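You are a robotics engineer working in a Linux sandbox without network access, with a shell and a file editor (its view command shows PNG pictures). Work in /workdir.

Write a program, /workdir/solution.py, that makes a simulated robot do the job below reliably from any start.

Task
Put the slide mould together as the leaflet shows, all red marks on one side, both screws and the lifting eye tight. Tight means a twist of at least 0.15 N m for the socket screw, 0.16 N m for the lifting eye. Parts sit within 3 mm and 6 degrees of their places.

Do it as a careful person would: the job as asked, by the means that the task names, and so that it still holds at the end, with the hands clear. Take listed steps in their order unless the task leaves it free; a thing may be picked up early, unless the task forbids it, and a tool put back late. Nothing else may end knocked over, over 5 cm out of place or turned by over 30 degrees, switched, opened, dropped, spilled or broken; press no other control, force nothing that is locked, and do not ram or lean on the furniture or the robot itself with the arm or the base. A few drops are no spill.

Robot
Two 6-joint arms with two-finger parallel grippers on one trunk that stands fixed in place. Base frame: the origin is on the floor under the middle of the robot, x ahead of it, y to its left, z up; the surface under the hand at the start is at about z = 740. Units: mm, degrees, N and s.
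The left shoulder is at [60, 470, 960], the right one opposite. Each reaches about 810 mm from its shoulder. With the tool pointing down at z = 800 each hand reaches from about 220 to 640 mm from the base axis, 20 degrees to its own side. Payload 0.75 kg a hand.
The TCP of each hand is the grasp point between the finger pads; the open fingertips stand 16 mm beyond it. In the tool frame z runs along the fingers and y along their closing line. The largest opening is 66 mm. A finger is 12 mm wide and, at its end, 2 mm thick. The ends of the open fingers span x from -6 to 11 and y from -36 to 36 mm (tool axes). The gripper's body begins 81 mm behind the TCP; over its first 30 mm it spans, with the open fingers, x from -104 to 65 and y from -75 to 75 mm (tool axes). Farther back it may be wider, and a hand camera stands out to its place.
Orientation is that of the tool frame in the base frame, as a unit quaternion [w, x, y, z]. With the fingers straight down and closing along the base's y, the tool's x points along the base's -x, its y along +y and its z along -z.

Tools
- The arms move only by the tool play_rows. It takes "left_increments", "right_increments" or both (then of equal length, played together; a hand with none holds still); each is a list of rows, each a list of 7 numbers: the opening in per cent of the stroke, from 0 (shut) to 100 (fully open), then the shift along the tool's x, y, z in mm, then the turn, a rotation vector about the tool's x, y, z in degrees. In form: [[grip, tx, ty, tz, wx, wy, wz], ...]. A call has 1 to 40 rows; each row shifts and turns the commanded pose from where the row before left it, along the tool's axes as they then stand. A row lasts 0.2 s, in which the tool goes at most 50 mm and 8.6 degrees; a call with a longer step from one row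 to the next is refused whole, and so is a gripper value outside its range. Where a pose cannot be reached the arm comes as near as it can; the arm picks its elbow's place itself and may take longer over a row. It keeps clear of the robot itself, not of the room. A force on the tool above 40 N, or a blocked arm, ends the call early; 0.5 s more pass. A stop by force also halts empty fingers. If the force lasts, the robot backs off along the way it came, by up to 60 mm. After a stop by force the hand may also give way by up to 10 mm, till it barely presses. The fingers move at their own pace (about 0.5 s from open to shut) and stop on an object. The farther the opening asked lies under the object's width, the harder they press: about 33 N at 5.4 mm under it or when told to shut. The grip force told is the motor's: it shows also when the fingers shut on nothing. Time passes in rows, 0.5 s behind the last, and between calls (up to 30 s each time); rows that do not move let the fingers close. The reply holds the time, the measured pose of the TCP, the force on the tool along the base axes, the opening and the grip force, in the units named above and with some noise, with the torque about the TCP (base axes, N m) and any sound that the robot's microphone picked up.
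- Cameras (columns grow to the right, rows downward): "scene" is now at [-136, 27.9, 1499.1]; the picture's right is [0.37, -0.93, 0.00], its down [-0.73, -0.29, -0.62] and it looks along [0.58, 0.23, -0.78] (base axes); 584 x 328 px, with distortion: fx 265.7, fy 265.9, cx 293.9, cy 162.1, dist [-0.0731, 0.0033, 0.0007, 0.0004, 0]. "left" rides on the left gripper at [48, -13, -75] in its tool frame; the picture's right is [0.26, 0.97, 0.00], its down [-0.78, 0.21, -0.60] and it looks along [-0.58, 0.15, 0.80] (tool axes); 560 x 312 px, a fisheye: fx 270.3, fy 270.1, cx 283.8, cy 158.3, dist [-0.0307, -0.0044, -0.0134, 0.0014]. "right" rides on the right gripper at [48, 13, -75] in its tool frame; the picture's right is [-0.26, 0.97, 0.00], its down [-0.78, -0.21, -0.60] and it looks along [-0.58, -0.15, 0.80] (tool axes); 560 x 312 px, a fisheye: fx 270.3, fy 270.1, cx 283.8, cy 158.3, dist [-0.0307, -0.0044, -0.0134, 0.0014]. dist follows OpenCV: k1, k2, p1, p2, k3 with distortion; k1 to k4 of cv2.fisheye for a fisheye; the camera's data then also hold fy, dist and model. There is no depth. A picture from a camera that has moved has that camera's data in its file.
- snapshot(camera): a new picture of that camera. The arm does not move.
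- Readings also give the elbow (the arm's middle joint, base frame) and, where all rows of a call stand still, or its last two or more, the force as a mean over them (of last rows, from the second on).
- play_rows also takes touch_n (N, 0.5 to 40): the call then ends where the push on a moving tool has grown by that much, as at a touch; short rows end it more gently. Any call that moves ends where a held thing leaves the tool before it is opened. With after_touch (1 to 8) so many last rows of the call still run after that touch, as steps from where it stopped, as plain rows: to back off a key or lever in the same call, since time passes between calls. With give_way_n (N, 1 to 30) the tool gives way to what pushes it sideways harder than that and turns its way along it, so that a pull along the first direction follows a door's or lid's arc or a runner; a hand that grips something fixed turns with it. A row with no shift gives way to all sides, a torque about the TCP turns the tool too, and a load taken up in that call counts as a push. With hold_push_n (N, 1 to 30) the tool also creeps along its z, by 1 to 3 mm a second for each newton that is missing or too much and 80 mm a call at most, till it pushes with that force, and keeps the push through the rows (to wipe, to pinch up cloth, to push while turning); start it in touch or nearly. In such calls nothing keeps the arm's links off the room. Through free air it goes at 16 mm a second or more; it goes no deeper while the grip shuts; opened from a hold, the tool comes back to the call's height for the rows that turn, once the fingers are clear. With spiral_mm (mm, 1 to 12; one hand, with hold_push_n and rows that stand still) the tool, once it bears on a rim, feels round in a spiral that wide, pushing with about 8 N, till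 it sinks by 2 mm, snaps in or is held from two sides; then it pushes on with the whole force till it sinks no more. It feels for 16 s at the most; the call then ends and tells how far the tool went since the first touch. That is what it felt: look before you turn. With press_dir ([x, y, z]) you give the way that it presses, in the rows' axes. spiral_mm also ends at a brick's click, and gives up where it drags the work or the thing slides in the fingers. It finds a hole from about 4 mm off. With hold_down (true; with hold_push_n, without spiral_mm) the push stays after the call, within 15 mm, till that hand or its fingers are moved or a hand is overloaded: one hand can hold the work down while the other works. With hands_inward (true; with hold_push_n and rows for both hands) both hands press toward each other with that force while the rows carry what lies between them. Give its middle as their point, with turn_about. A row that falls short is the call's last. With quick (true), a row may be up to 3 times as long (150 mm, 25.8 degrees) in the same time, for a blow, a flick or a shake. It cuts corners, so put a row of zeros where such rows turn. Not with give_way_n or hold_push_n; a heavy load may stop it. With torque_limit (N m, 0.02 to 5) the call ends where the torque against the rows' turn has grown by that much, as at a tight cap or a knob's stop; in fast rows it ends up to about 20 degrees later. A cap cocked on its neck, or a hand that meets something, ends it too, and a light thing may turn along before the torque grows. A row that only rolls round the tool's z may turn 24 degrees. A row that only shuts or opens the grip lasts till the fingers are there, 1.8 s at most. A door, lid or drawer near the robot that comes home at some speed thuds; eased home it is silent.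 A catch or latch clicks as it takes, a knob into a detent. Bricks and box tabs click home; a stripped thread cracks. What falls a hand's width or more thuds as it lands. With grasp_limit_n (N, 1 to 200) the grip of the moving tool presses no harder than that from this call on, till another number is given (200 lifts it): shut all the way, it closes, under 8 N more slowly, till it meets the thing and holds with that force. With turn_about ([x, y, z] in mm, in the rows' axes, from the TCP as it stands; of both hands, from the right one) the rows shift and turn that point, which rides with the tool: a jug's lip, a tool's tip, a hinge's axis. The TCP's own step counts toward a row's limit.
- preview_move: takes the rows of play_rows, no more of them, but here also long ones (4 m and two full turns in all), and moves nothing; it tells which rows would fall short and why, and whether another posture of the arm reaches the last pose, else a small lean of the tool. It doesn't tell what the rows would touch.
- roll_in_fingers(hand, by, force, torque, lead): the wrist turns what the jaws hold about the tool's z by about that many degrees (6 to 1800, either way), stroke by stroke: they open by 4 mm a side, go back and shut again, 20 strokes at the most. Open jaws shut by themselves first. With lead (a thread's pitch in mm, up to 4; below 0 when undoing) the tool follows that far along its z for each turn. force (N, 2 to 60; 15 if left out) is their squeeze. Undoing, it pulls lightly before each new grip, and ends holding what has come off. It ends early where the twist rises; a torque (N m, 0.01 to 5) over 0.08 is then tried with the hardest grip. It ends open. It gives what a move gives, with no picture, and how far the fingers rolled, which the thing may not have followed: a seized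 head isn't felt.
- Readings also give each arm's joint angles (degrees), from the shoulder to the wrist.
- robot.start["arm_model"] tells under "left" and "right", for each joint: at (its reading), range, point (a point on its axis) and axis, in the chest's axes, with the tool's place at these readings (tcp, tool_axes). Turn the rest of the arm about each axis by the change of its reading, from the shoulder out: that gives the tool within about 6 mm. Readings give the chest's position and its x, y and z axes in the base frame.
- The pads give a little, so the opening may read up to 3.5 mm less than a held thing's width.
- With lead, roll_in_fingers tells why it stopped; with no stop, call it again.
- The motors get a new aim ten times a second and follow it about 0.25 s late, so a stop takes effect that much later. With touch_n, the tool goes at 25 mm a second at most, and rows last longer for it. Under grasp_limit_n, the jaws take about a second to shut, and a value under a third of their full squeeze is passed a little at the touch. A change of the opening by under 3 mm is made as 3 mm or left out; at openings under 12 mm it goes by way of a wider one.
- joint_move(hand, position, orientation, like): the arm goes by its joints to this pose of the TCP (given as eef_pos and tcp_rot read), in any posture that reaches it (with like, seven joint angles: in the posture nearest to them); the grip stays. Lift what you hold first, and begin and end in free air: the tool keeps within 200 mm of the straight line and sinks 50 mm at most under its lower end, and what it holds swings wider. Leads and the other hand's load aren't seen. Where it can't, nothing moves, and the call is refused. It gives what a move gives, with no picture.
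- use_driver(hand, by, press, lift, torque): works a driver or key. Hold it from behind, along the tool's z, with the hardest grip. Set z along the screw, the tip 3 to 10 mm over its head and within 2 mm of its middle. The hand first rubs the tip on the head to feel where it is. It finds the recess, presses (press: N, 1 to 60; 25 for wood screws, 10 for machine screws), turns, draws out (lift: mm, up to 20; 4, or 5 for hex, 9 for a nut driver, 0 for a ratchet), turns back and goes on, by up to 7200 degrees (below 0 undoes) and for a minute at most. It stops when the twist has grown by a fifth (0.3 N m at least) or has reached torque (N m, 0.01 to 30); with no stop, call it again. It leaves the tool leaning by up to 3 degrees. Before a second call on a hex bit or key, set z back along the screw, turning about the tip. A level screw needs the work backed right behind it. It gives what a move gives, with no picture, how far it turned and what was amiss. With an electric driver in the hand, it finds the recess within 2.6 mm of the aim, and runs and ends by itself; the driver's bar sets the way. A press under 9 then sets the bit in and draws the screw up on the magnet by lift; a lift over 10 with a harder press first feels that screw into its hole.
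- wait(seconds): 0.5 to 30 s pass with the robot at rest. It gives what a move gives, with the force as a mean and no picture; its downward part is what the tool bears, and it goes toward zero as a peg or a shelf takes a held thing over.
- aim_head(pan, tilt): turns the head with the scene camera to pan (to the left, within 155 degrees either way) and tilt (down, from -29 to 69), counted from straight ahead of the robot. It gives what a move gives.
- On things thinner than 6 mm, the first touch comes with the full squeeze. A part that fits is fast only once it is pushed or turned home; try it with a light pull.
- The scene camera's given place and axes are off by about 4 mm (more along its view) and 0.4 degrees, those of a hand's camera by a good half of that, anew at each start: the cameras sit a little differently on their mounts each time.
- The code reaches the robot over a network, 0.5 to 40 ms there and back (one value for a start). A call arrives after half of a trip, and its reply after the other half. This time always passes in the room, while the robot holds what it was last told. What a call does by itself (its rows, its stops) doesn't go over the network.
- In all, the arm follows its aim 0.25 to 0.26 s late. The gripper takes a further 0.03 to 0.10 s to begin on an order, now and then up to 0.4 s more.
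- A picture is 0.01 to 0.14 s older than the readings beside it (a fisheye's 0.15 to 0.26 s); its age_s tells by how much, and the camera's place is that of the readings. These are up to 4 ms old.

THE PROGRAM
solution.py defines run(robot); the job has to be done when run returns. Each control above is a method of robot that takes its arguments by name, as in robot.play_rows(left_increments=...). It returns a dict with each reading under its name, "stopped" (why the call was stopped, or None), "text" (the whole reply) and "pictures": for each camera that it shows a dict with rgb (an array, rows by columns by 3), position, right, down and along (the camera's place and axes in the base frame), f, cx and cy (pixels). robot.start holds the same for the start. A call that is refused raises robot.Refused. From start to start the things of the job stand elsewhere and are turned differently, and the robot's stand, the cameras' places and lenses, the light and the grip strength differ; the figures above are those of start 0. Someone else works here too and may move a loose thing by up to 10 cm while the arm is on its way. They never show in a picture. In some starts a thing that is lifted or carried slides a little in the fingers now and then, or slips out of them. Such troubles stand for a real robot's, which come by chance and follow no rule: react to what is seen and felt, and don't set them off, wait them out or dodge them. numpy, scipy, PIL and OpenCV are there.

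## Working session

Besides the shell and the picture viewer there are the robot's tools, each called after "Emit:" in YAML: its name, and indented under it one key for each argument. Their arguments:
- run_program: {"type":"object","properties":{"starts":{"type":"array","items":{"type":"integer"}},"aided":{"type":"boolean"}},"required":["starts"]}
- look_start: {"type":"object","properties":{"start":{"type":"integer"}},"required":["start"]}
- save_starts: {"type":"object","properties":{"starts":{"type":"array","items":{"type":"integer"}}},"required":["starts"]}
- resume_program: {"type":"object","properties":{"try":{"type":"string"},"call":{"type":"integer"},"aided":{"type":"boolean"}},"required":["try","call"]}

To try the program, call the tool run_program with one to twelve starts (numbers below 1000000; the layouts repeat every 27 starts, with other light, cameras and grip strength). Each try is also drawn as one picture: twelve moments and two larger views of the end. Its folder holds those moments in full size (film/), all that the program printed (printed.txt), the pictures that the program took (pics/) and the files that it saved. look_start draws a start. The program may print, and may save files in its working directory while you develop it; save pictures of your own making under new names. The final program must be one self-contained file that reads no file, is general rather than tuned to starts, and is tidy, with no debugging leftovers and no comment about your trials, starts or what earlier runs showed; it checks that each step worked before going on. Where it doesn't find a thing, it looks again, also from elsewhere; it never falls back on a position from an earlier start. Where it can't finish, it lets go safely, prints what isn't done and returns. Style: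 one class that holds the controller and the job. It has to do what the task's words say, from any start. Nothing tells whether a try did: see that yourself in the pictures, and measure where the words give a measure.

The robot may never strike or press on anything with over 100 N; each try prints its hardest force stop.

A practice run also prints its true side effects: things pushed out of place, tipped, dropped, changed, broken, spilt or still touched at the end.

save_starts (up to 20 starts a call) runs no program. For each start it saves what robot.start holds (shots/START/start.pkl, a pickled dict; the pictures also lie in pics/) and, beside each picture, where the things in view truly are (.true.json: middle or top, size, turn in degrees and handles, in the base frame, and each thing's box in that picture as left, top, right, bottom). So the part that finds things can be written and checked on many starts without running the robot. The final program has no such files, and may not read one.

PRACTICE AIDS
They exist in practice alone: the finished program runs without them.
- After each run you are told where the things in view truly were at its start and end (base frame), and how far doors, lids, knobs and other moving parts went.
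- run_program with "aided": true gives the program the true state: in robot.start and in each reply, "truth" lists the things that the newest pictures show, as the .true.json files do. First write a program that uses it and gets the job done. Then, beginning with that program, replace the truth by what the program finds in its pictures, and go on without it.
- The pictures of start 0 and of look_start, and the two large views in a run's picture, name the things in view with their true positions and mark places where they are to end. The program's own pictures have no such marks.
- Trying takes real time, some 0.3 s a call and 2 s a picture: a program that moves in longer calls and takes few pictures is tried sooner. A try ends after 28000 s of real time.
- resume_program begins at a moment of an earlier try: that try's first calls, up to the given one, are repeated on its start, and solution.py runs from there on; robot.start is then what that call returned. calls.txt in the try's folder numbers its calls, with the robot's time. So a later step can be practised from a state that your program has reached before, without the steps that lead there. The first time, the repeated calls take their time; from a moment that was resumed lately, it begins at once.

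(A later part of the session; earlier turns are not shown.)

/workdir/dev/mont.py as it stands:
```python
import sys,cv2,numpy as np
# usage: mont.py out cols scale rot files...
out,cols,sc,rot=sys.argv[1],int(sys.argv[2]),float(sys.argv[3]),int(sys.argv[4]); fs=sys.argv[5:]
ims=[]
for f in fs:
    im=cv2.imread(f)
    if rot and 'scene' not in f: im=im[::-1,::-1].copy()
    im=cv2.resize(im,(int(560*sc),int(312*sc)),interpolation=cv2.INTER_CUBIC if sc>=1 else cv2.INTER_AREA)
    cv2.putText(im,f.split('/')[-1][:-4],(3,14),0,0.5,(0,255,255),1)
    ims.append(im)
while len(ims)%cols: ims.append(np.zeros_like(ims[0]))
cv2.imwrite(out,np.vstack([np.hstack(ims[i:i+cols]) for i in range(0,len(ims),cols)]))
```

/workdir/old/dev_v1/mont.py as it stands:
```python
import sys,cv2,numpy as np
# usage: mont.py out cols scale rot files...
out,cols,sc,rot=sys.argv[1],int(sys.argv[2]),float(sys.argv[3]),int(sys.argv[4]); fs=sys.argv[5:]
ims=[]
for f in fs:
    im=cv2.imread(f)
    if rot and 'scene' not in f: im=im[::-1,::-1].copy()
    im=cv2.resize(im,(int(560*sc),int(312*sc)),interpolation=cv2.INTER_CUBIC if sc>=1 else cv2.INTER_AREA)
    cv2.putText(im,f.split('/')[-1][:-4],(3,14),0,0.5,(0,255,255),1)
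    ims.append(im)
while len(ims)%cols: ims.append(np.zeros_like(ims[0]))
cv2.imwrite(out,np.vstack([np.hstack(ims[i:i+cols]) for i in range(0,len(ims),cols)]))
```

```bash
cd /workdir; ls runs/054_start193/pics | grep scene.png | tr '\n' ' '; grep -n "snapshot" runs/054_start193/calls.txt | grep scene | head -40; cat src/e_plan.py | sed -n 1,330p
```

```text
000_scene.png 008_scene.png 063_scene.png 097_scene.png 130_scene.png 191_scene.png 253_scene.png 306_scene.png 358_scene.png 391_scene.png 449_scene.png 450_scene.png 485_scene.png 486_scene.png 523_scene.png 524_scene.png 558_scene.png 707_scene.png 712_scene.png 725_scene.png 737_scene.png 749_scene.png 761_scene.png 773_scene.png 785_scene.png 797_scene.png 809_scene.png 821_scene.png 833_scene.png 845_scene.png 857_scene.png 869_scene.png 881_scene.png 893_scene.png 905_scene.png 917_scene.png # ---------------------------------------------------------------- parts and how to hold them

PAD = 3.5
TIPS = np.array([(-1.4, 0, 16), (8.7, 0, 16)])
HOVER = 72.0
HOP_COST = 7.0
HAND_CORNERS = np.array([(x, side * y, z) for side in (1, -1) for x, y, z in (
    (16, 75, -81), (-16, 75, -81), (61, 18, -85), (56, 0, -72), (38, 45, -81), (-45, 45, -95), (-104, 25, -99),
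    (-104, 25, -122))])
WRIST = np.vstack([lifted(circle(0, 0, 52, 8), z) for z in (-135, -160)])


def finger_points(opening):
    """Points on the outside of both fingers, in the tool frame."""
    blade = [(x, opening / 2 + y, 16 - up) for up in (0, 3, 7, 13, 22, 36, 58)
             for x in np.linspace(-1.4 - 0.35 * up, 8.7 + 0.19 * up, 3 + up // 12) for y in (0, 1 + 0.42 * up)]
    knuckle = [(x, opening / 2 + 25, z) for x, z in ((28, -50), (0, -60), (-33, -70))]
    return np.vstack([np.array(blade + knuckle) * (1, side, 1) for side in (1, -1)])


def body_points():
    """Points on the gripper's body, camera and wrist, in the tool frame."""
    rail = [(x, y, z) for x in (-18, 18) for y in np.linspace(-76, 76, 9) for z in (-80, -110)]
    tail = [(x, y, np.interp(x, (-105, -45, -18), (-97, -93, -80))) for x in np.linspace(-105, -30, 5) for y in (-27, 0, 27)]
    camera = [(x, y, z) for x, z in ((42, -72), (58, -71), (66, -88), (75, -130)) for y in (-30, 0, 30)]
    return np.vstack([HAND_CORNERS, rail, tail, camera] + [lifted(circle(0, 0, 50, 8), z) for z in (-160, -220)])


def new_grasp(point, azimuth, lean, width, floor=None, play=14, cost=0.0, depth=4.0, resting=False, firm=False):
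    """A pose of the tool in a part's frame: the pads meet at point, or with their tips at the height floor.

    The tool leans about its closing line. play is how much wider than the part the jaws open.
    resting: the tips stand on what the part lies on. firm: a thread can be started with it.
    held is the tool's pose once the part hangs in the fingers."""
    axes = turn(Z * azimuth) @ turn(-Y * lean) @ DOWN
    pose = frame(np.array(point, float) - axes @ (PAD, 0, 16 - depth), axes)
    if floor is not None:
        pose = raised(pose, floor - carry(pose, TIPS)[:, 2].min())
    opening = min(STROKE, width + play)
    return Record(pose=pose, held=pose, width=width, opening=opening, cost=cost, resting=resting, firm=firm, rough=False,
                  short=max(0, -(floor or 0)), middle=np.array([PAD, 0, 16 - depth]),
                  fingers=np.vstack([finger_points(opening), finger_points(width)[::3]]),
                  snug=finger_points(width + 4))


def upright_grasps(point, width, floor, scale, most, azimuths=(0,), cost=0.0, leans=None, **options):
    """Grasps from above with leans up to most; the risk of a lean grows with its square over scale."""
    return [new_grasp((*point, 0), azimuth, lean, width, floor, cost=cost + (lean / scale) ** 2, **options)
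            for azimuth in azimuths for lean in leans or range(-most, most + 1, 6)]


def lying_grasps(height, width, azimuths=(0,), leans=(50, 56, 62, 76, 90, 110, 124, 130), cost=30.0, sides=(1, -1), **options):
    """Grasps across a part that lies on its side."""
    return [new_grasp((0, 0, height), azimuth, lean * side, width, cost=cost, **options)
            for azimuth in azimuths for lean in leans for side in sides]


def endwise(length, depth):
    """Grasps from end to end of a round part that lies on its side, for where it has rolled against something."""
    grasps = [new_grasp((0, 0, 0), 0, 0, length, play=20, cost=40 + 2 * abs(aside), depth=depth) for aside in (0, 3, -3)]
    for grasp, aside in zip(grasps, (0, 3, -3)):
        grasp.pose = grasp.held = frame((aside, 0, length / 2), turn(X * 90)) @ grasp.pose
    return grasps


def rough(grasps):
    """The same grasps, marked as too unsure to put a part into its seat with."""
    return [Record(**{**vars(grasp), 'rough': True}) for grasp in grasps]


def off_centre(grasps, aside, cost):
    """The same grasps with the jaws set aside along their closing line, so that they draw the part to them as they shut."""
    return [Record(**{**vars(grasp), 'pose': grasp.pose @ frame(aside * Y), 'cost': grasp.cost + cost}) for grasp in grasps]


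def wall_grasps(side):
    """Grasps on a long wall of the cavity plate, whose weight will wedge it askew between the fingers.

    The best are deep, lean a little toward the heel and are set askew from the start. The others lean otherwise,
    or keep the hand farther in over the plate."""
    wall, grasps = frame((0.5, 43.5 * side, 13)), []
    for azimuth, yaw, best in ((0, 1.5, -11), (180, 3.3, 13)):
        askew = shifted(wall, 1.5 * side * Y) @ frame(axes=turn(Z * yaw * side) @ turn(-X * 6.9 * side)) @ inverse(wall)
        for change, cost in ((0, 0), (-6, 8), (6, 12), (12, 20), (18, 28), (24, 36)):
            lean = best - change * np.sign(best)
            grasp, wide = (new_grasp((*wall[:2, 3], 0), azimuth, lean, 35, 1, play, cost, 13) for play in (16, 32))
            pose = askew @ grasp.pose
            grasp.pose = grasp.held = wide.held = raised(pose, 0.6 - carry(pose, grasp.fingers)[:, 2].min())
            grasps += [grasp] + off_centre([wide], -12 * side * np.sign(pose[1, 1]), 30) * (change % 12 == 0)
    return grasps


def on_side(height, angle, middle):
    """The pose on the table of a part that lies on its side."""
    return frame((0, 0, height), turn(X * angle)) @ frame((0, 0, -middle))


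def make_kinds():
    """Each kind of part: its colour, mass, grasps, and the ways in which it can rest on the table or perch on an edge."""
    kinds = {}

    def add(name, colour, grasps=(), rests=(np.eye(4),), round_=False, mass=0.0):
        shape = SHAPES[name]
        points = np.vstack([solid.points for solid in shape.solids])
        kinds[name] = Record(name=name, shape=shape, colour=colour, grasps=grasps, rests=rests, round=round_,
                             mass=mass, marks=[marks_of(shape, colour, rest) for rest in rests],
                             points=points, middle=(points.min(0) + points.max(0)) / 2, large=np.ptp(points[:, 0]) > 100,
                             rim=np.vstack([points, shape.edges[::4, :3]]), crown=Z * points[:, 2].max(),
                             perches=(), decks=(), sure=0.5, plain=0.3, symmetric=name.endswith(('pin', 'plug')))

    both, upright = (0, 180), np.eye(4)
    add('base', 'grey')
    add('rack', 'any')
    add('key rest', 'dark')
    across = upright_grasps((-5, 0), 52, 1.2, 7, 30, both)
    add('insert', 'light', across + off_centre(across, 4.5, 6) + off_centre(across, -4.5, 6)
        + upright_grasps((-65.4, 0), 17.3, 1.5, 14, 30, (90, 270), 12, play=10), mass=0.15)
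    add('core', 'yellow', upright_grasps((0, 0), 42, 3, 9, 24, both, play=17)
        + rough(upright_grasps((0, 0), 42, 1.5, 9, 0, both, leans=(-48, -42, -36, -30, 30, 36, 42, 48), play=17))
        + upright_grasps((0, 0), 42, 1.5, 9, 0, both, 40, (-36, -30, 30, 36), play=17), mass=0.68)
    add('top plate', 'light', upright_grasps((3, 0), 56, 13.5, 8, 24, both), mass=1.08)
    add('cavity plate', 'light', wall_grasps(1) + wall_grasps(-1), mass=1.39)
    add('pin', 'any', upright_grasps((0, 0), 12, 40, 9, 42) + rough(lying_grasps(36, 12, depth=2) + endwise(63, 2)),
        (upright, on_side(6, 90, 30)), True)
    add('screw', 'dark', upright_grasps((0, 0), 13, 45.5, 8, 30, firm=True) + lying_grasps(49, 13, depth=2) + endwise(53, 2),
        (upright, on_side(5.4, 86.8, 25)), True)
    add('washer', 'grey', upright_grasps((0, 0), 16, -2.5, 8, 30) + upright_grasps((1.3, 0), 16, 0, 2.5, 24, cost=2, resting=True),
        round_=True)
    for name, colour, width in (('size plug', 'yellow', 18), ('date plug', 'red', 14)):
        add(name, colour, upright_grasps((0, 0), width, 6.2, 7, 24, cost=1) + upright_grasps((0, 0), width, 2, 9, 30)
            + rough(lying_grasps(7, width, depth=2) + lying_grasps(3, width, leans=(124, 130, 136), depth=2) + endwise(10, 2)),
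            (upright, on_side(width / 2, 90, 5)), True)
    add('bush', 'dark', upright_grasps((0, 0), 24, 14, 10, 60) + rough(lying_grasps(19, 24) + endwise(25.5, 4)),
        (upright, on_side(12, 90, 15), on_side(12.6, 60, 15), on_side(12.75, 180, 12.75)), True)
    fallen = on_side(8, 101, 26)
    add('eye', 'grey', upright_grasps((0, 0), 20, 11, 8, 24, both, play=10, resting=True, firm=True)
        + upright_grasps((0, 0), 7.6, 37, 12, 30, both, 9, play=22, firm=True)
        + lying_grasps(33, 36, (270,), range(51, 152, 10), 0, (1,), depth=5)
        + lying_grasps(33, 36, (90,), range(51, 152, 10), 0, (-1,), depth=5), (fallen,))
    further = rough(upright_grasps((0, 0.6), 50, 1.5, 14, 0, both, 8, (-55, -48, -36, 0, 36, 48, 55), play=16))
    for angle in range(-15, 200, 15):
        tube = carry(fallen, (13.2 * np.cos(np.radians(angle)), 0, 33 + 13.2 * np.sin(np.radians(angle))))
        further += upright_grasps(tube[:2], 9.4, max(0.5, tube[2] - 5), 10, 0, (90 - angle, 270 - angle), 3,
                                  (-24, -12, 0, 12, 24, 34, 41, 45, 49), play=14, resting=tube[2] < 6)
    for grasp in further:
        grasp.pose = grasp.held = inverse(fallen) @ grasp.pose
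    kinds['eye'].grasps += further

    for kind in kinds.values():
        kind.slack = (2, 1, 2, 4, 5, 2) if kind.large else (2, 1, 2, 1, 3, 0)
    for kind in (kind for kind in kinds.values() if kind.large):
        low, high = kind.points.min(0), kind.points.max(0)
        points = grid(*(np.linspace(a + 1, b - 1, int((b - a) / 7)) for a, b in zip(low[:2], high[:2])), 1).reshape(-1, 3)
        kind.underside = points[within(new_body(kind.shape, np.eye(4)), points)]
    kinds['eye'].slack, kinds['washer'].slack = (2, 1, 0.7, 4, 2, 3), (2, 1, 0.3, 0.5, 1, 0)
    kinds['core'].slack = (0.7, 1, 2, 1, 4, 1)
    for name, decks in (('rack', [22]), ('key rest', [16]), ('insert', [9]), ('base', [25]), ('cavity plate', [26]),
                        ('top plate', [12, 30])):
        kinds[name].decks = decks
    for name in ('base', 'cavity plate', 'top plate'):
        height = kinds[name].decks[0]
        kinds[name].marks[0].append(('red', 0.3, lifted(np.linspace((-76, -54), (-44, -54), 8), height)))
    kinds['base'].marks[0].append(('light', -0.3, kinds['base'].marks[0][0][2][:20]))
    kinds['cavity plate'].marks[0].append(('grey', -0.4, lifted(np.linspace((-50, 0), (50, 0), 10), 20)))
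    kinds['cavity plate'].crown = np.array([0, 44, 26])
    kinds['core'].crown[0] = DOME[0]
    for kind in kinds.values():
        kind.pads = kind.crown[None]
    for name in ('cavity plate', 'top plate'):
        kinds[name].pads = grid((-72, 72), (-47, 47), kinds[name].decks[0]).reshape(-1, 3)
    kinds['core'].plain = 0.15
    kinds['eye'].sure, kinds['base'].sure = 0.4, 0.42
    ring, hole, rim = (carry(fallen, np.insert(circle(0, 33, radius, 16), 1, 0, 1)) for radius in (14, 5, 24))
    stem = carry(fallen, [(0, 0, 2), (0, 0, 5), (0, 0, 8), (-7, 0, 13), (7, 0, 13)])
    beside = np.vstack([rim[:11], rim[14:], carry(fallen, [(-11, 0, 2), (11, 0, 2), (0, 0, -6)])])
    kinds['eye'].marks = [[('grey', 0.65, ring), ('grey', 0.35, stem), ('grey', -0.2, hole), ('grey', -0.4, beside),
                           ('grey', -0.6, lifted(circle(0, 0, 37), 4))]]
    kinds['eye'].perches = (on_side(5.3, 79, 33),)
    kinds['eye'].marks.append([('grey', weight, carry(kinds['eye'].perches[0] @ inverse(fallen), points))
                               for weight, points in ((0.8, stem), (-0.8, beside[-3:]))])
    top, ends = np.linspace((0, -30, 10), (0, 27, 10), 24), np.array([(0, y, 10) for y in (-42, -39, 36, 39)])
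    kinds['pin'].marks[1] = [('shine', 1.0, np.vstack([top - X, top + X])), ('shine', -0.4, ends),
                             ('shine', -0.7, np.vstack([top + (side, 0, -4) for side in (-9, 9)]))]
    kinds['washer'].marks[0][0] = ('grey', 1.0, lifted(circle(0, 0, 6.1), 1.6))
    kinds['washer'].marks[0].append(('grey', -0.3, lifted(circle(0, 0, 1.5, 5), 0)))
    kinds['rack'].marks = [[('dark', 0.2, np.array([(25, 0, 22), (75, 0, 22)]))]]
    long, short = np.linspace((-45, -15, 19), (38, -15, 19), 20), np.linspace((44.5, -10, 19), (44.5, 16, 19), 7)
    kinds['key rest'].marks = [[(colour, weight * share, leg + side * across) for leg, across, weight in ((long, Y, 0.6), (short, X, 0.4))
                                for colour, share, side in (('dark', 1, 0), ('dark', -0.7, 9), ('dark', -0.7, -9))]]
    return kinds


def new_seat(x, y, z, entry, short=0.0, spins=False, tight=False, thread=0.0):
    """A part's place on the base. It first meets the rim entry above that place, and is let go short above it.

    spins: it may face any way. tight: the jaws have little room. thread: how far it is screwed in from there."""
    return Record(place=frame((x, y, z)), entry=entry, short=short, spins=spins, tight=tight, thread=thread)


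KINDS = make_kinds()
BODY_POINTS = body_points()
RACKED = ([('pin', (x, 50, 4)) for x in (-75, -25, 25, 75)] + [('screw', (x, 0, 4)) for x in (-75, -25)]
          + [('washer', (x, -52, 30)) for x in (-75, -25)] + [('size plug', (25, -50, 22)), ('date plug', (75, -50, 22))])
STEPS = ([('insert', new_seat(0, 0, 25, 8)), ('size plug', new_seat(-49, 0, 25, 9, 4, True)),
          ('date plug', new_seat(18, 0, 25, 9, 4, True))]
         + [('pin', new_seat(x, y, 5, 20, 0, True)) for x, y in PIN_HOLES]
         + [('cavity plate', new_seat(0, 0, 25, 43, 6)), ('core', new_seat(0, 0, 42, 6.5, tight=True)),
            ('top plate', new_seat(0, 0, 51, 17)), ('eye', new_seat(*EYE_HOLE, 57.5, 5.5, 0, True, thread=5.5)),
            ('bush', new_seat(*BUSH_HOLE, 52, 11, 0, True))]
         + [('washer', new_seat(x, y, 63, 0, 0.7, True)) for x, y in SCREW_HOLES]
         + [('screw', new_seat(x, y, 24, 40.6, 0, True, thread=4.4)) for x, y in SCREW_HOLES])
EYE_STAND = new_seat(*BUSH_HOLE, 52, 11, 0, True)
# The jaws open to opening between strokes, and shut to about width, or to narrowest on flats. A thread runs freely for
# the share loose of its turns. It is tight once it has so many times (proofs) pushed the jaws apart by forced.
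TURNING = {'screw': Record(opening=19, width=12, narrowest=10.2, fall=2.0, loose=1.0, forced=0.85, proofs=2),
           'eye': Record(opening=48, width=7.6, narrowest=6.4, fall=4.5, loose=0.75, forced=2.0, proofs=1)}

# ---------------------------------------------------------------- room

CELL = 2.0
MAP_X, MAP_Y = np.arange(0, 900, CELL), np.arange(-700, 850, CELL)
SWEEP = [np.array([x, y, TABLE]) for x in (290, 520) for y in (-250, -50, 150, 350)]


def disc(diameter):
    cells = 2 * int(round(diameter / CELL / 2)) + 1
    return cv2.getStructuringElement(cv2.MORPH_ELLIPSE, (cells, cells))


def cells_of(points):
    return (np.clip(np.round((points[..., 0] - MAP_X[0]) / CELL), 0, len(MAP_X) - 1).astype(int),
            np.clip(np.round((points[..., 1] - MAP_Y[0]) / CELL), 0, len(MAP_Y) - 1).astype(int))


def outline_of(points):
    return cv2.convexHull(np.c_[cells_of(points)[::-1]].astype(np.int32))


def table_map(view, known):
    """What the scene picture shows besides the table and known bodies: wide areas, and all that needs a wide berth."""
    strange = sample(view, view.colours['any'] * uncovered(view, known), grid(MAP_X, MAP_Y, TABLE + 4)) > 0.5
    strange = strange.astype(np.uint8)
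    for body in known:
        cv2.fillConvexPoly(strange, outline_of(carry(body.pose, body.kind.points)), 0)
    wide = cv2.morphologyEx(cv2.morphologyEx(strange, cv2.MORPH_CLOSE, disc(8)), cv2.MORPH_OPEN, disc(56))
    front = cv2.dilate(wide * (MAP_X < 270)[:, None], disc(8)) > 0
    strange[front & ~np.roll(front, -16, 0)] = 0
    return wide > 0, strange > 0


def back_wall(wide):
    """Heights over the table of the leaflets, which lean back from where the bare table ends."""
    bare = ~wide & (MAP_X > TRUNK_FRONT)[:, None]
    behind = wide & (MAP_X > 530)[:, None] & (np.cumsum(bare, 0) * CELL > 60)
    behind = cv2.morphologyEx(np.maximum.accumulate(behind, 0).astype(np.uint8), cv2.MORPH_OPEN, np.ones((1, 61)))
    return np.minimum(270, np.cumsum(behind, 0) * CELL * 1.7 + 10 * behind)


def heights_of(bodies, wall):
    """A height map of the leaflets and some bodies."""
    tops = (TABLE + wall).astype(np.float32)
    for body in bodies:
        for solid in body.shape.solids:
            points = carry(body.pose, solid.points)
            layer = np.zeros_like(tops)
            cv2.fillConvexPoly(layer, outline_of(points), points[:, 2].max())
            np.maximum(tops, layer, out=tops)
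    return tops


def new_room(bodies, wall, clutter, bound=570):
    """Height maps of all that stands about, grown a little (near), more (wide) and much (far).

    free tells how far each place is from anything, known or not. Nothing is to be put down left of bound."""
    tops = heights_of(bodies, wall)
    taken = (tops > TABLE + 0.5) | (cv2.dilate(clutter.astype(np.uint8), np.ones((31, 31))) > 0)
    return Record(near=cv2.dilate(tops, disc(4)), wide=cv2.dilate(tops, disc(12)), far=cv2.dilate(tops, np.ones((21, 21))),
                  free=cv2.distanceTransform((~taken).astype(np.uint8), cv2.DIST_L2, 3).clip(0, 500) * CELL, bound=bound)


def come_to_rest(tops, kind, pose):
    """How a part that is let down from an upright pose comes to rest on a height map."""
    heights, arms = tops[cells_of(carry(pose, kind.underside))], kind.underside[:, :2] - kind.middle[:2]
    plane = linprog((0, 0, 1), -np.c_[arms, np.ones(len(arms))], -heights, bounds=[(-0.8, 0.8)] * 2 + [(None, None)]).x
    normal, middle = unit(np.r_[-plane[:2], 1]), kind.middle * (1, 1, 0)
    tilt = turn(unit(np.cross(Z, normal) + 1e-9 * X) * angle_between(normal, Z))
    return raised(pose, plane[2] - pose[2, 3]) @ frame(middle, tilt) @ frame(-middle)


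def headroom(tops, poses, points):
    """For each pose, how high the lowest of the points is over a height map."""
    there = spread_over(poses, points)
    return (there[..., 2] - tops[cells_of(there)]).min(-1)


def trunk_gap(arm, poses, points):
    """For each pose of the tool, how far the hand and the points keep from the trunk, truly and as the robot reckons."""
    gaps = np.full(len(poses), 50.0)
    near = (poses[:, 0, 3] < TRUNK_FRONT + 220) & (poses[:, 2, 3] < TRUNK_TOP + 100)
    if near.any():
        there = spread_over(np.array([poses[near], as_read(arm, poses[near])]), np.vstack([points, HAND_CORNERS, WRIST]))
        true, read = np.maximum(there[..., 0] - TRUNK_FRONT, there[..., 2] - TRUNK_TOP).min(-1)
        gaps[near] = np.minimum(true + 4, read)
    return gaps


def clearance(arm, room, poses, points):
    """For each pose of the tool, how far the hand and the points keep from all that stands about."""
    return np.minimum(headroom(room.wide, poses, np.vstack([points, BODY_POINTS])), trunk_gap(arm, poses, points) + 4)


def posture_costs(arm, tools):
    """How awkward each pose of the tool is for an arm; infinite where it is out of reach."""
    joints, spare = solve(arm, tools)
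    cost = (4 * ramp(spare, 30, 6) + 20 * ramp(spare, 6, -2) + 3 * ramp(joints[..., 4], 35, 15) + 3 * ramp(np.abs(joints[..., 3]), 70, 160)
            + np.abs(joints[..., 5]) / 180 + 3 * ramp(np.abs(joints[..., 5]), 145, 165))
    good = (spare > 0) & (joints[..., 4] > 15) & (joints[..., 4] < 119) & (np.abs(joints[..., [3, 5]]) < 165).all(-1)
    return np.where(good, cost, np.inf)


def tool_costs(arm, room, tools, fingers, rise, tight=False):
    """The risk of having the tool at each of many poses, from which it must be able to rise."""
    costs = np.where(tools[:, 2, 2] < -0.4, posture_costs(arm, tools), np.inf)
    reached = np.flatnonzero(np.isfinite(costs))
    tools = tools[reached]
    sunk = -headroom(room.near, tools, fingers) - (6 if tight else 0)
    gap, trunk = headroom(room.wide, tools, BODY_POINTS), trunk_gap(arm, tools, fingers[::2])
    bad = (spread_over(tools, fingers)[..., 2].min(-1) < TABLE - 0.6) | (sunk > 4.5) | (gap < -3)
    bad |= (solve(arm, raised_all(tools, rise))[1] < 3) | (trunk < 0)
    extra = (4 * np.clip(sunk - 0.6, 0, None) + 2 * (headroom(room.wide, tools, fingers) < -0.6)
```

```bash
cd /workdir; python3 - <<'E'
import cv2,numpy as np
ims=[]
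for n in ('008','486','523','524','558','707'):
    im=cv2.imread(f'runs/054_start193/pics/{n}_scene.png')[20:200,240:500]
    im=cv2.resize(im,None,fx=2.4,fy=2.4,interpolation=cv2.INTER_CUBIC);cv2.putText(im,n,(5,25),0,0.8,(0,0,255),2);ims.append(im)
cv2.imwrite('/tmp/m.png',np.vstack([np.hstack(ims[:3]),np.hstack(ims[3:])]))
E
sed -n '520,570p' runs/054_start193/calls.txt | cut -c1-170
```

```text
520 834.4 s snapshot
521 835.6 s play_rows
522 836.4 s joint_move
523 837.2 s joint_move
524 838.0 s joint_move
525 838.9 s joint_move
526 839.6 s joint_move
527 840.4 s joint_move
528 841.1 s joint_move
529 842.9 s play_rows
530 844.0 s play_rows
531 845.6 s play_rows
532 846.6 s wait
533 846.6 s snapshot
534 851.8 s play_rows
535 852.9 s play_rows
536 854.1 s play_rows
537 855.4 s play_rows
538 856.5 s play_rows
539 858.1 s play_rows
540 870.2 s play_rows
541 877.6 s play_rows
542 878.7 s wait
543 878.7 s snapshot
544 882.8 s play_rows
545 883.8 s play_rows
546 884.8 s wait
547 884.8 s snapshot
548 886.6 s play_rows
549 888.0 s play_rows
550 889.1 s play_rows
551 890.7 s play_rows
552 891.7 s wait
553 891.7 s snapshot
554 900.1 s play_rows
555 901.2 s wait
556 901.2 s snapshot
557 902.1 s play_rows
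558 902.9 s joint_move
559 903.7 s joint_move
560 904.5 s joint_move
561 905.4 s joint_move
562 906.1 s joint_move
563 906.9 s joint_move
564 907.9 s wait
565 907.9 s snapshot
566 909.7 s play_rows
567 910.8 s play_rows
568 912.6 s play_rows
569 922.1 s play_rows
570 923.1 s wait
```

View /tmp/m.png

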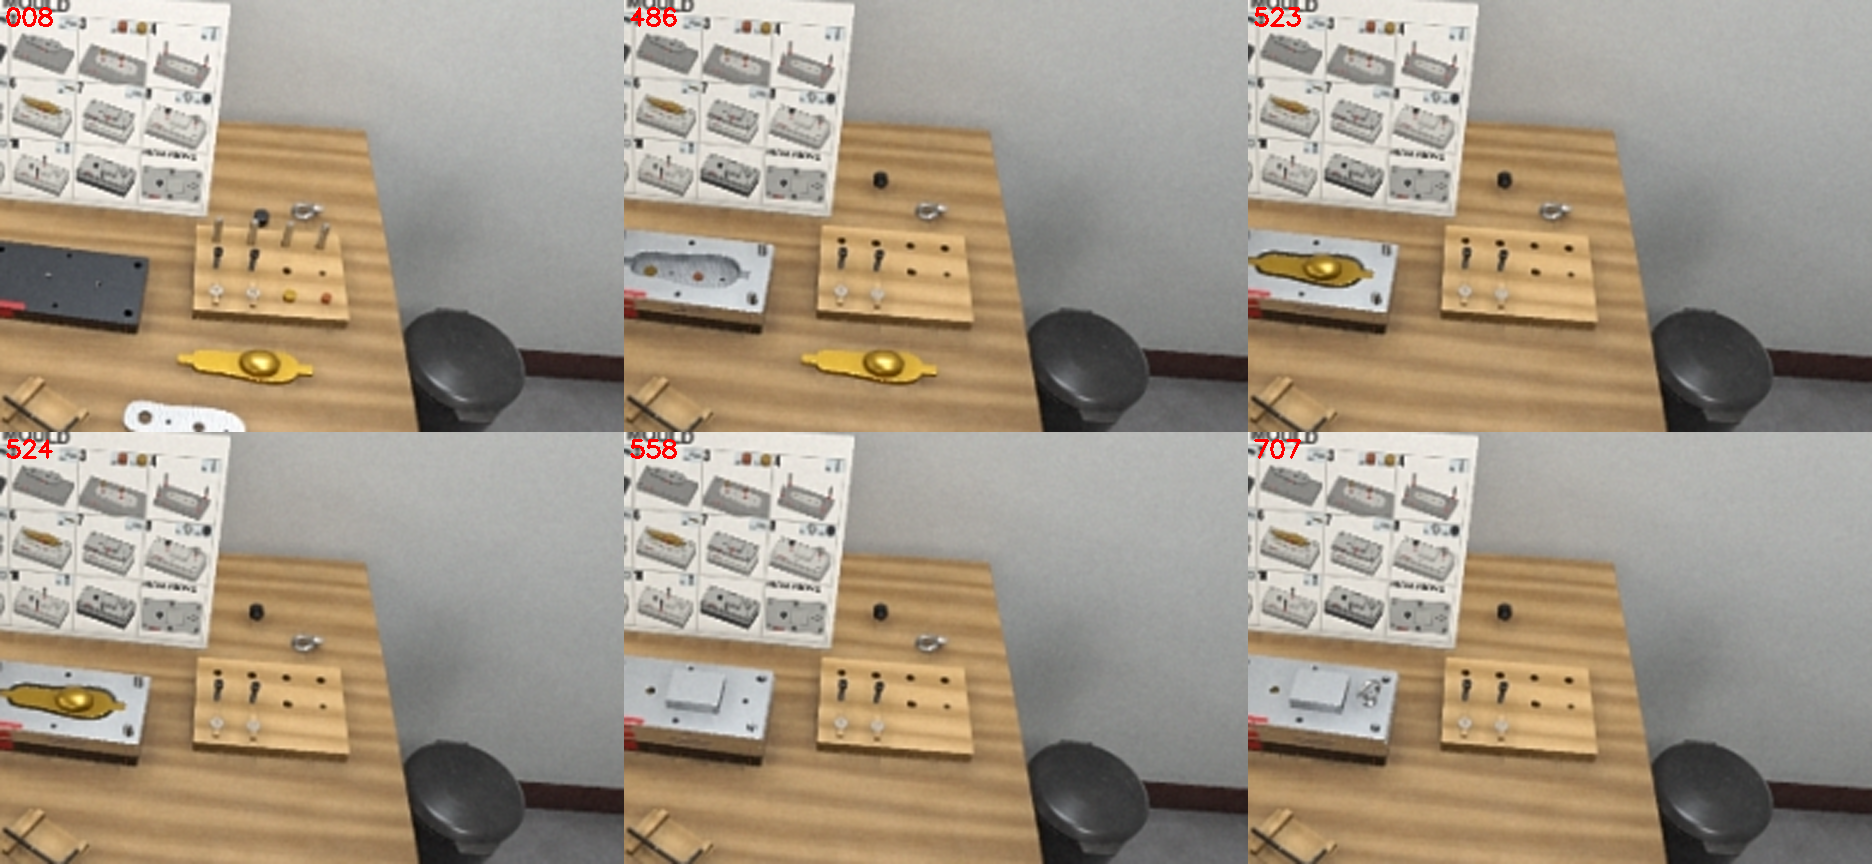

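```bash
cd /workdir; sed -n 330,480p src/e_plan.py; cat dev/views.py
```

```text
    extra = (4 * np.clip(sunk - 0.6, 0, None) + 2 * (headroom(room.wide, tools, fingers) < -0.6)
             + 3 * np.clip(5 - gap, 0, None) + 2 * (headroom(room.far, tools, BODY_POINTS) < 10)
             + 3 * ramp(trunk, 16, 6) + 10 * ramp(trunk, 6, 0))
    costs[reached] += np.where(bad, np.inf, extra)
    return costs


def grasp_costs(arm, room, poses, grasp, seat, putting):
    """The risk of taking or putting a part with a grasp at each of many poses, on the table or in a seat."""
    if putting and seat and (grasp.rough or seat.thread and not grasp.firm):
        return np.full(len(poses), np.inf)
    tools = poses @ (grasp.held if putting else grasp.pose)
    tools[:, 2, 3] += max(seat.short if seat else 0, grasp.short) if putting else 0
    tight = bool(seat and seat.tight)
    costs = tool_costs(arm, room, tools, grasp.snug if tight else grasp.fingers, lift_from(seat), tight)
    return costs + 6 * ramp(solve(arm, tools)[1], 25, 6) if putting and seat else costs


def lift_from(seat):
    """How far a part is lifted straight up from its seat, or from the table."""
    return max(45, seat.entry + 25 if seat else 0)


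def spins_of(pose, step=15):
    return np.array([pose @ flat(0, 0, 0, angle) for angle in range(0, 360, step)])


def new_station(poses, seat=None, cost=0.0):
    """A place for a part, with all the poses that are as good as each other there."""
    return Record(poses=np.array(poses), seat=seat, cost=cost)


def table_stations(kind, room, rests, remotenesses, spacing=30):
    """Free places on the table where a part can be put down on its way: the best by each measure of remoteness."""
    places = grid(np.arange(240, 560, spacing / 2), np.arange(-400, room.bound, spacing / 2), TABLE).reshape(-1, 3)
    free = room.free[cells_of(places)]
    narrow = np.ptp(kind.points[:, 1]) / 2
    places, free = places[free > narrow + 7], free[free > narrow + 7]
    chosen, left = [], np.ones(len(places), bool)
    for remoteness in remotenesses:
        most = len(chosen) + 12600 / spacing ** 2
        for index in np.argsort(remoteness(places) - 1.5 * np.minimum(free, narrow + 40)):
            if len(chosen) < most and left[index]:
                chosen.append(places[index])
                left &= np.linalg.norm(places - places[index], axis=1) > spacing - 2
    stations = []
    for rest in rests:
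        spinning = kind.round and abs(rest[2, 2]) > 0.9
        for place in chosen:
            for yaw in [0] if spinning else range(0, 360, 15):
                pose = flat(*place, yaw) @ rest
                gap = room.free[cells_of(carry(pose, kind.rim))].min()
                if gap > 6:
                    poses = spins_of(pose, 15 if spinning else 90) if kind.round else [pose]
                    stations.append(new_station(poses, cost=4 * ramp(gap, 35, 6)))
    return stations


def distance_from(*points, least=0):
    """A measure of remoteness: how far places are from the farthest of some points, or least if that is more."""
    return lambda places: np.max([np.linalg.norm(places[:, :2] - point[:2], axis=1) for point in points], 0).clip(least)


def stations_for(kind, pose, arms, room, spacing):
    """Where a part may be put down: between the arms, or a plate near where it lies; the core by the left arm, too."""
    left, right = (arm.root[:3, 3] for arm in arms)
    if kind.name.endswith('plate'):
        return table_stations(kind, room, kind.rests, [distance_from(pose[:3, 3])], spacing)
    further = [distance_from(left, right + 140 * Y), distance_from(left, least=380)] if kind.name == 'core' else []
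    rests = kind.rests[:1 if pose[2, 2] > 0.9 else 2]
    return table_stations(kind, room, rests, [distance_from(left, right, least=450), *further], spacing)


def load_of(kind, hold):
    return Record(place=carry(hold, kind.middle), mass=kind.mass)


def slides_of(room, rim):
    """The shifts over the table for which a part with this rim has room."""
    shifts = np.array([[turn(Z * angle) @ X * length for length in range(10, 160, 10)] for angle in range(0, 360, 15)])
    gaps = room.free[cells_of(shifts[:, :, None] + rim)].min(-1)
    return shifts[np.minimum.accumulate(gaps, 1) >= min(6, room.free[cells_of(rim)].min())]


def best_slide(arm, room, tool):
    """The shift over the table that best eases the lifting of the part which the tool has just gripped."""
    shifts = np.vstack([0 * Z, slides_of(room, carry(tool @ arm.hold, arm.part.kind.rim))])
    tools = np.array([shifted(tool, shift) for shift in shifts])
    costs = np.maximum(strain(arm, tools, arm.load), LIFTABLE - 0.7) + np.linalg.norm(shifts, axis=1) / 500
    costs[1:] += tool_costs(arm, room, tools[1:], arm.grasp.snug, 45) / 30
    return shifts[costs.argmin()]


def slide_relief(kind, room, station, arm):
    """About how much strain (N m) sliding a part from a station can take off an arm's shoulder."""
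    pose = station.poses[0]
    inward = unit((arm.root - pose)[:3, 3] * (1, 1, 0))
    return 0 if station.seat else 0.02 * np.max(slides_of(room, carry(pose, kind.rim)) @ inward, initial=0)


def toil(torque):
    """The risk of having to lift a part with a strain on the shoulder."""
    return 5 * ramp(torque, LIFTABLE - 1, LIFTABLE) + 50 * ramp(torque, LIFTABLE, LIFTABLE + 2)


def best_routes(kind, arms, room, stations):
    """For each arm and grasp that can take a part at the first station, the first hop on its least risky way to the last."""
    options = [(arm, number, grasp) for arm in arms for number, grasp in enumerate(kind.grasps)]
    costs = np.full((len(stations), len(options)), np.inf)
    choice = np.zeros(costs.shape, int)
    groups = {}
    for index, station in enumerate(stations):
        groups.setdefault((index > 0, id(station.seat), len(station.poses)), []).append(index)
    for members in groups.values():
        poses = np.concatenate([stations[index].poses for index in members])
        for column, (arm, _, grasp) in enumerate(options):
            table = grasp_costs(arm, room, poses, grasp, stations[members[0]].seat, members[0] > 0)
            table = table.reshape(len(members), -1)
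            costs[members, column], choice[members, column] = table.min(1), table.argmin(1)
    fee = np.array([HOP_COST + grasp.cost for _, _, grasp in options])
    leaving = costs.copy()
    leaving[1:, [grasp.short > 0 for _, _, grasp in options]] = np.inf
    relief = {arm.name: slide_relief(kind, room, stations[0], arm) for arm in arms}
    for column, (arm, _, grasp) in enumerate(options if kind.mass > 0.5 else []):
        tools = np.array([station.poses[index] for station, index in zip(stations, choice[:, column])]) @ grasp.held
        torques = strain(arm, tools, load_of(kind, inverse(grasp.held)))
        torques[0] -= relief[arm.name]
        leaving[:, column] += toil(torques)
    remaining = np.full(len(stations), np.inf)
    for _ in range(5):
        remaining[0], remaining[-1] = np.inf, 0
        arrivals = costs + (remaining + [station.cost for station in stations])[:, None]
        totals = leaving + fee + arrivals.min(0)
        remaining = totals.min(1)
    return [Record(arm=arm, number=number, grasp=grasp, cost=totals[0, column], seat=stations[end].seat,
                   start=stations[0].poses[choice[0, column]], end=stations[end].poses[choice[end, column]])
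            for column, ((arm, number, grasp), end) in enumerate(zip(options, arrivals.argmin(0)))
            if np.isfinite(totals[0, column])]


# ---------------------------------------------------------------- ways through the air


def bulk(arm):
    """Points, in the tool frame, on the fingers and on what they hold."""
    held = [carry(arm.hold, arm.part.kind.points[::1 + len(arm.part.kind.points) // 200])] if arm.part else []
    return np.vstack([finger_points(arm.opening_read if arm.part else arm.opening)[::2]] + held)


def way_to(arm, room, start, end):
    """Joint angles for a way from one pose of the tool to another: up, across and down again."""
# offline replay of a logged hand view: job,v=replay(run,call)
exec(open('/workdir/dev/lib.py').read())
exec(compile(open('src/f_job.py').read(),'f_job.py','exec'))
_L={}
class _R: start={}
for _n in re.findall(r'self\.(note_\w+|log|record)\(',open('src/f_job.py').read()) if (re:=__import__('re')) else []: setattr(MouldJob,_n,lambda *a:None)
def logged(run):
    if run not in _L: _L[run]=pickle.load(open(f'runs/{run}/log.pkl','rb'))
    return _L[run]
def picture(run,call):
    F=sorted((f for f in glob.glob(f'runs/{run}/pics/*.png') if '/000_' not in f),key=lambda f:int(f.split('/')[-1].split('_')[0]))
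    return F[sum(c[0]=='snapshot' for c in logged(run)['calls'][:call])-1]
def replay(run,call):
    V=next(v for v in logged(run)['views'] if v['call']==call)
    f=picture(run,call)
    v=new_view(dict(V['data'],rgb=cv2.imread(f)[...,::-1]))
    s=MouldJob(_R());s.calibrated=True;s.wall=np.zeros((len(MAP_X),len(MAP_Y)));s.offside=s.clutter=s.wall>1
    for t,(n,pose,on,place) in zip(s.things,V['things']): t.pose,t.on,t.place=pose,on and s.thing(on),place
    arm=s.arms[V['arm']=='right'];arm.view,arm.mount,arm.hold=v,V['mount'],V['hold']
    arm.part=V['part'] and next(t for t in s.things if t.name==V['part'] and t.pose is None)
    s.V=V;s.arm=arm
    return s,aimed(arm,V['tool'],V['opening'])
import json
def scene_at(run,call,later=0):
    f=picture(run,call);d=json.load(open(f[:-3]+'json'));d=d.get('camera',d)
    v=new_view(dict(d,rgb=cv2.imread(f)[...,::-1]))
    V=next(x for x in logged(run)['views'] if x['call']>=call+later);s,_=replay(run,V['call'])
    B=[b for t in s.things[:5] if t.pose is not None and t.on is None for b in [t]+s.riders(t) if b.pose is not None]
    f=fit(v,B,v.pose,(6,6,8,.5,.5,.5),12);v.pose=v.pose@inverse(f.pose)@v.pose;s.scene=v;s.chart()
    return s,v
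def show(G,t,n=4): return ' '.join('(%d,%d,%d %d e%d c%d)'%(*middle_of(t,g.pose),yaw_of(g.pose),g.score*100,g.colour*100) for g in G[:n])
```

```bash
cd /workdir; python3 - <<'E'
import cv2,numpy as np
ims=[]
for n in ('000','008','063','097','130','191','253','306','358','391','449','485'):
    im=cv2.imread(f'runs/054_start193/pics/{n}_scene.png')
    im=im[70:170,310:420] if n!='000' else im[90:190,380:490]
    im=cv2.resize(im,None,fx=2.8,fy=2.8,interpolation=cv2.INTER_CUBIC);cv2.putText(im,n,(5,25),0,0.8,(0,0,255),2);ims.append(im)
cv2.imwrite('/tmp/m.png',np.vstack([np.hstack(ims[:6]),np.hstack(ims[6:])]))
E
ls runs/054_start193/pics | grep png | head -40 | tr '\n' ' '; ls runs/054_start193
```

```text
000_left.png 000_right.png 000_scene.png 008_scene.png 011_left.png 015_left.png 019_left.png 023_left.png 027_left.png 030_left.png 034_left.png 036_right.png 042_right.png 045_right.png 049_right.png 053_right.png 056_right.png 060_right.png 063_scene.png 067_left.png 071_left.png 075_left.png 080_right.png 084_right.png 087_right.png 091_right.png 094_right.png 097_scene.png 100_left.png 105_left.png 111_left.png 115_left.png 127_right.png 130_scene.png 133_right.png 136_right.png 143_right.png 155_left.png 158_left.png 164_left.png calls.txt
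film
film.png
pics
printed.txt
solution.py
```

View /tmp/m.png

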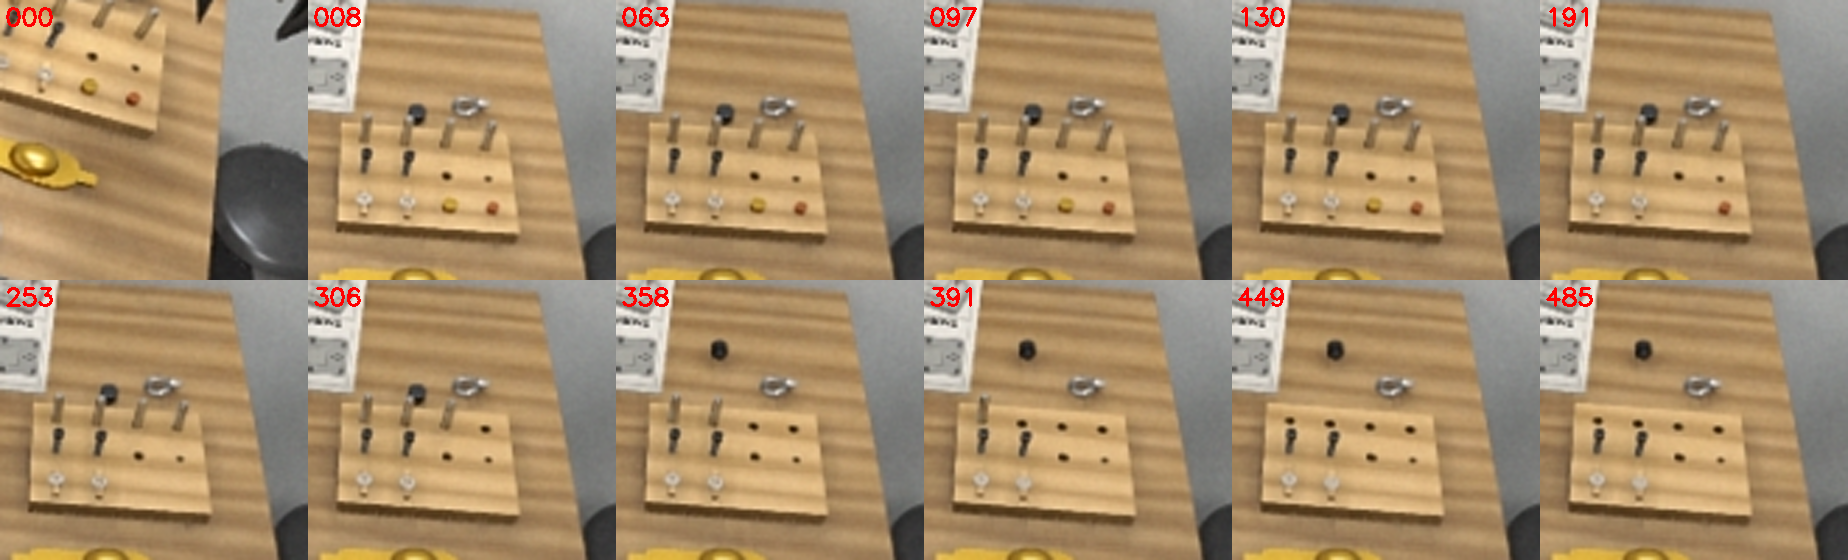

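```bash
cd /workdir; F=$(ls runs/054_start193/pics/*.png | awk -F/ '{split($NF,a,"_"); if (a[1]>=300 && a[1]<=365 && a[2]!="scene.png") print}'); echo $F; python3 dev/mont.py /tmp/m.png 4 0.85 0 $F; sed -n '300,360p' runs/054_start193/calls.txt | tr '\n' ';'
```

```text
runs/054_start193/pics/304_left.png runs/054_start193/pics/309_right.png runs/054_start193/pics/312_right.png runs/054_start193/pics/318_right.png runs/054_start193/pics/329_left.png runs/054_start193/pics/332_left.png runs/054_start193/pics/338_left.png runs/054_start193/pics/342_left.png runs/054_start193/pics/356_left.png runs/054_start193/pics/361_right.png runs/054_start193/pics/365_right.png
300 521.9 s snapshot;301 525.8 s play_rows;302 526.8 s wait;303 526.9 s snapshot;304 528.0 s play_rows;305 528.8 s joint_move;306 529.6 s joint_move;307 530.4 s joint_move;308 531.2 s joint_move;309 532.0 s joint_move;310 532.8 s joint_move;311 533.5 s joint_move;312 534.9 s play_rows;313 536.0 s play_rows;314 537.5 s play_rows;315 538.9 s play_rows;316 539.9 s wait;317 539.9 s snapshot;318 544.5 s play_rows;319 544.5 s snapshot;320 551.2 s play_rows;321 552.2 s wait;322 552.2 s snapshot;323 553.7 s play_rows;324 554.9 s play_rows;325 555.9 s wait;326 555.9 s snapshot;327 557.8 s play_rows;328 559.1 s play_rows;329 560.3 s play_rows;330 561.8 s play_rows;331 562.9 s wait;332 562.9 s snapshot;333 566.2 s play_rows;334 567.2 s wait;335 567.3 s snapshot;336 568.1 s play_rows;337 568.9 s joint_move;338 569.7 s joint_move;339 570.5 s joint_move;340 571.4 s joint_move;341 572.1 s joint_move;342 572.9 s joint_move;343 573.6 s joint_move;344 575.0 s play_rows;345 576.3 s play_rows;346 577.9 s play_rows;347 579.2 s play_rows;348 580.2 s wait;349 580.3 s snapshot;350 587.8 s play_rows;351 587.8 s snapshot;352 594.9 s play_rows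;353 595.9 s wait;354 595.9 s snapshot;355 597.8 s play_rows;356 598.9 s play_rows;357 600.0 s wait;358 600.0 s snapshot;359 601.8 s play_rows;360 603.2 s play_rows;
```

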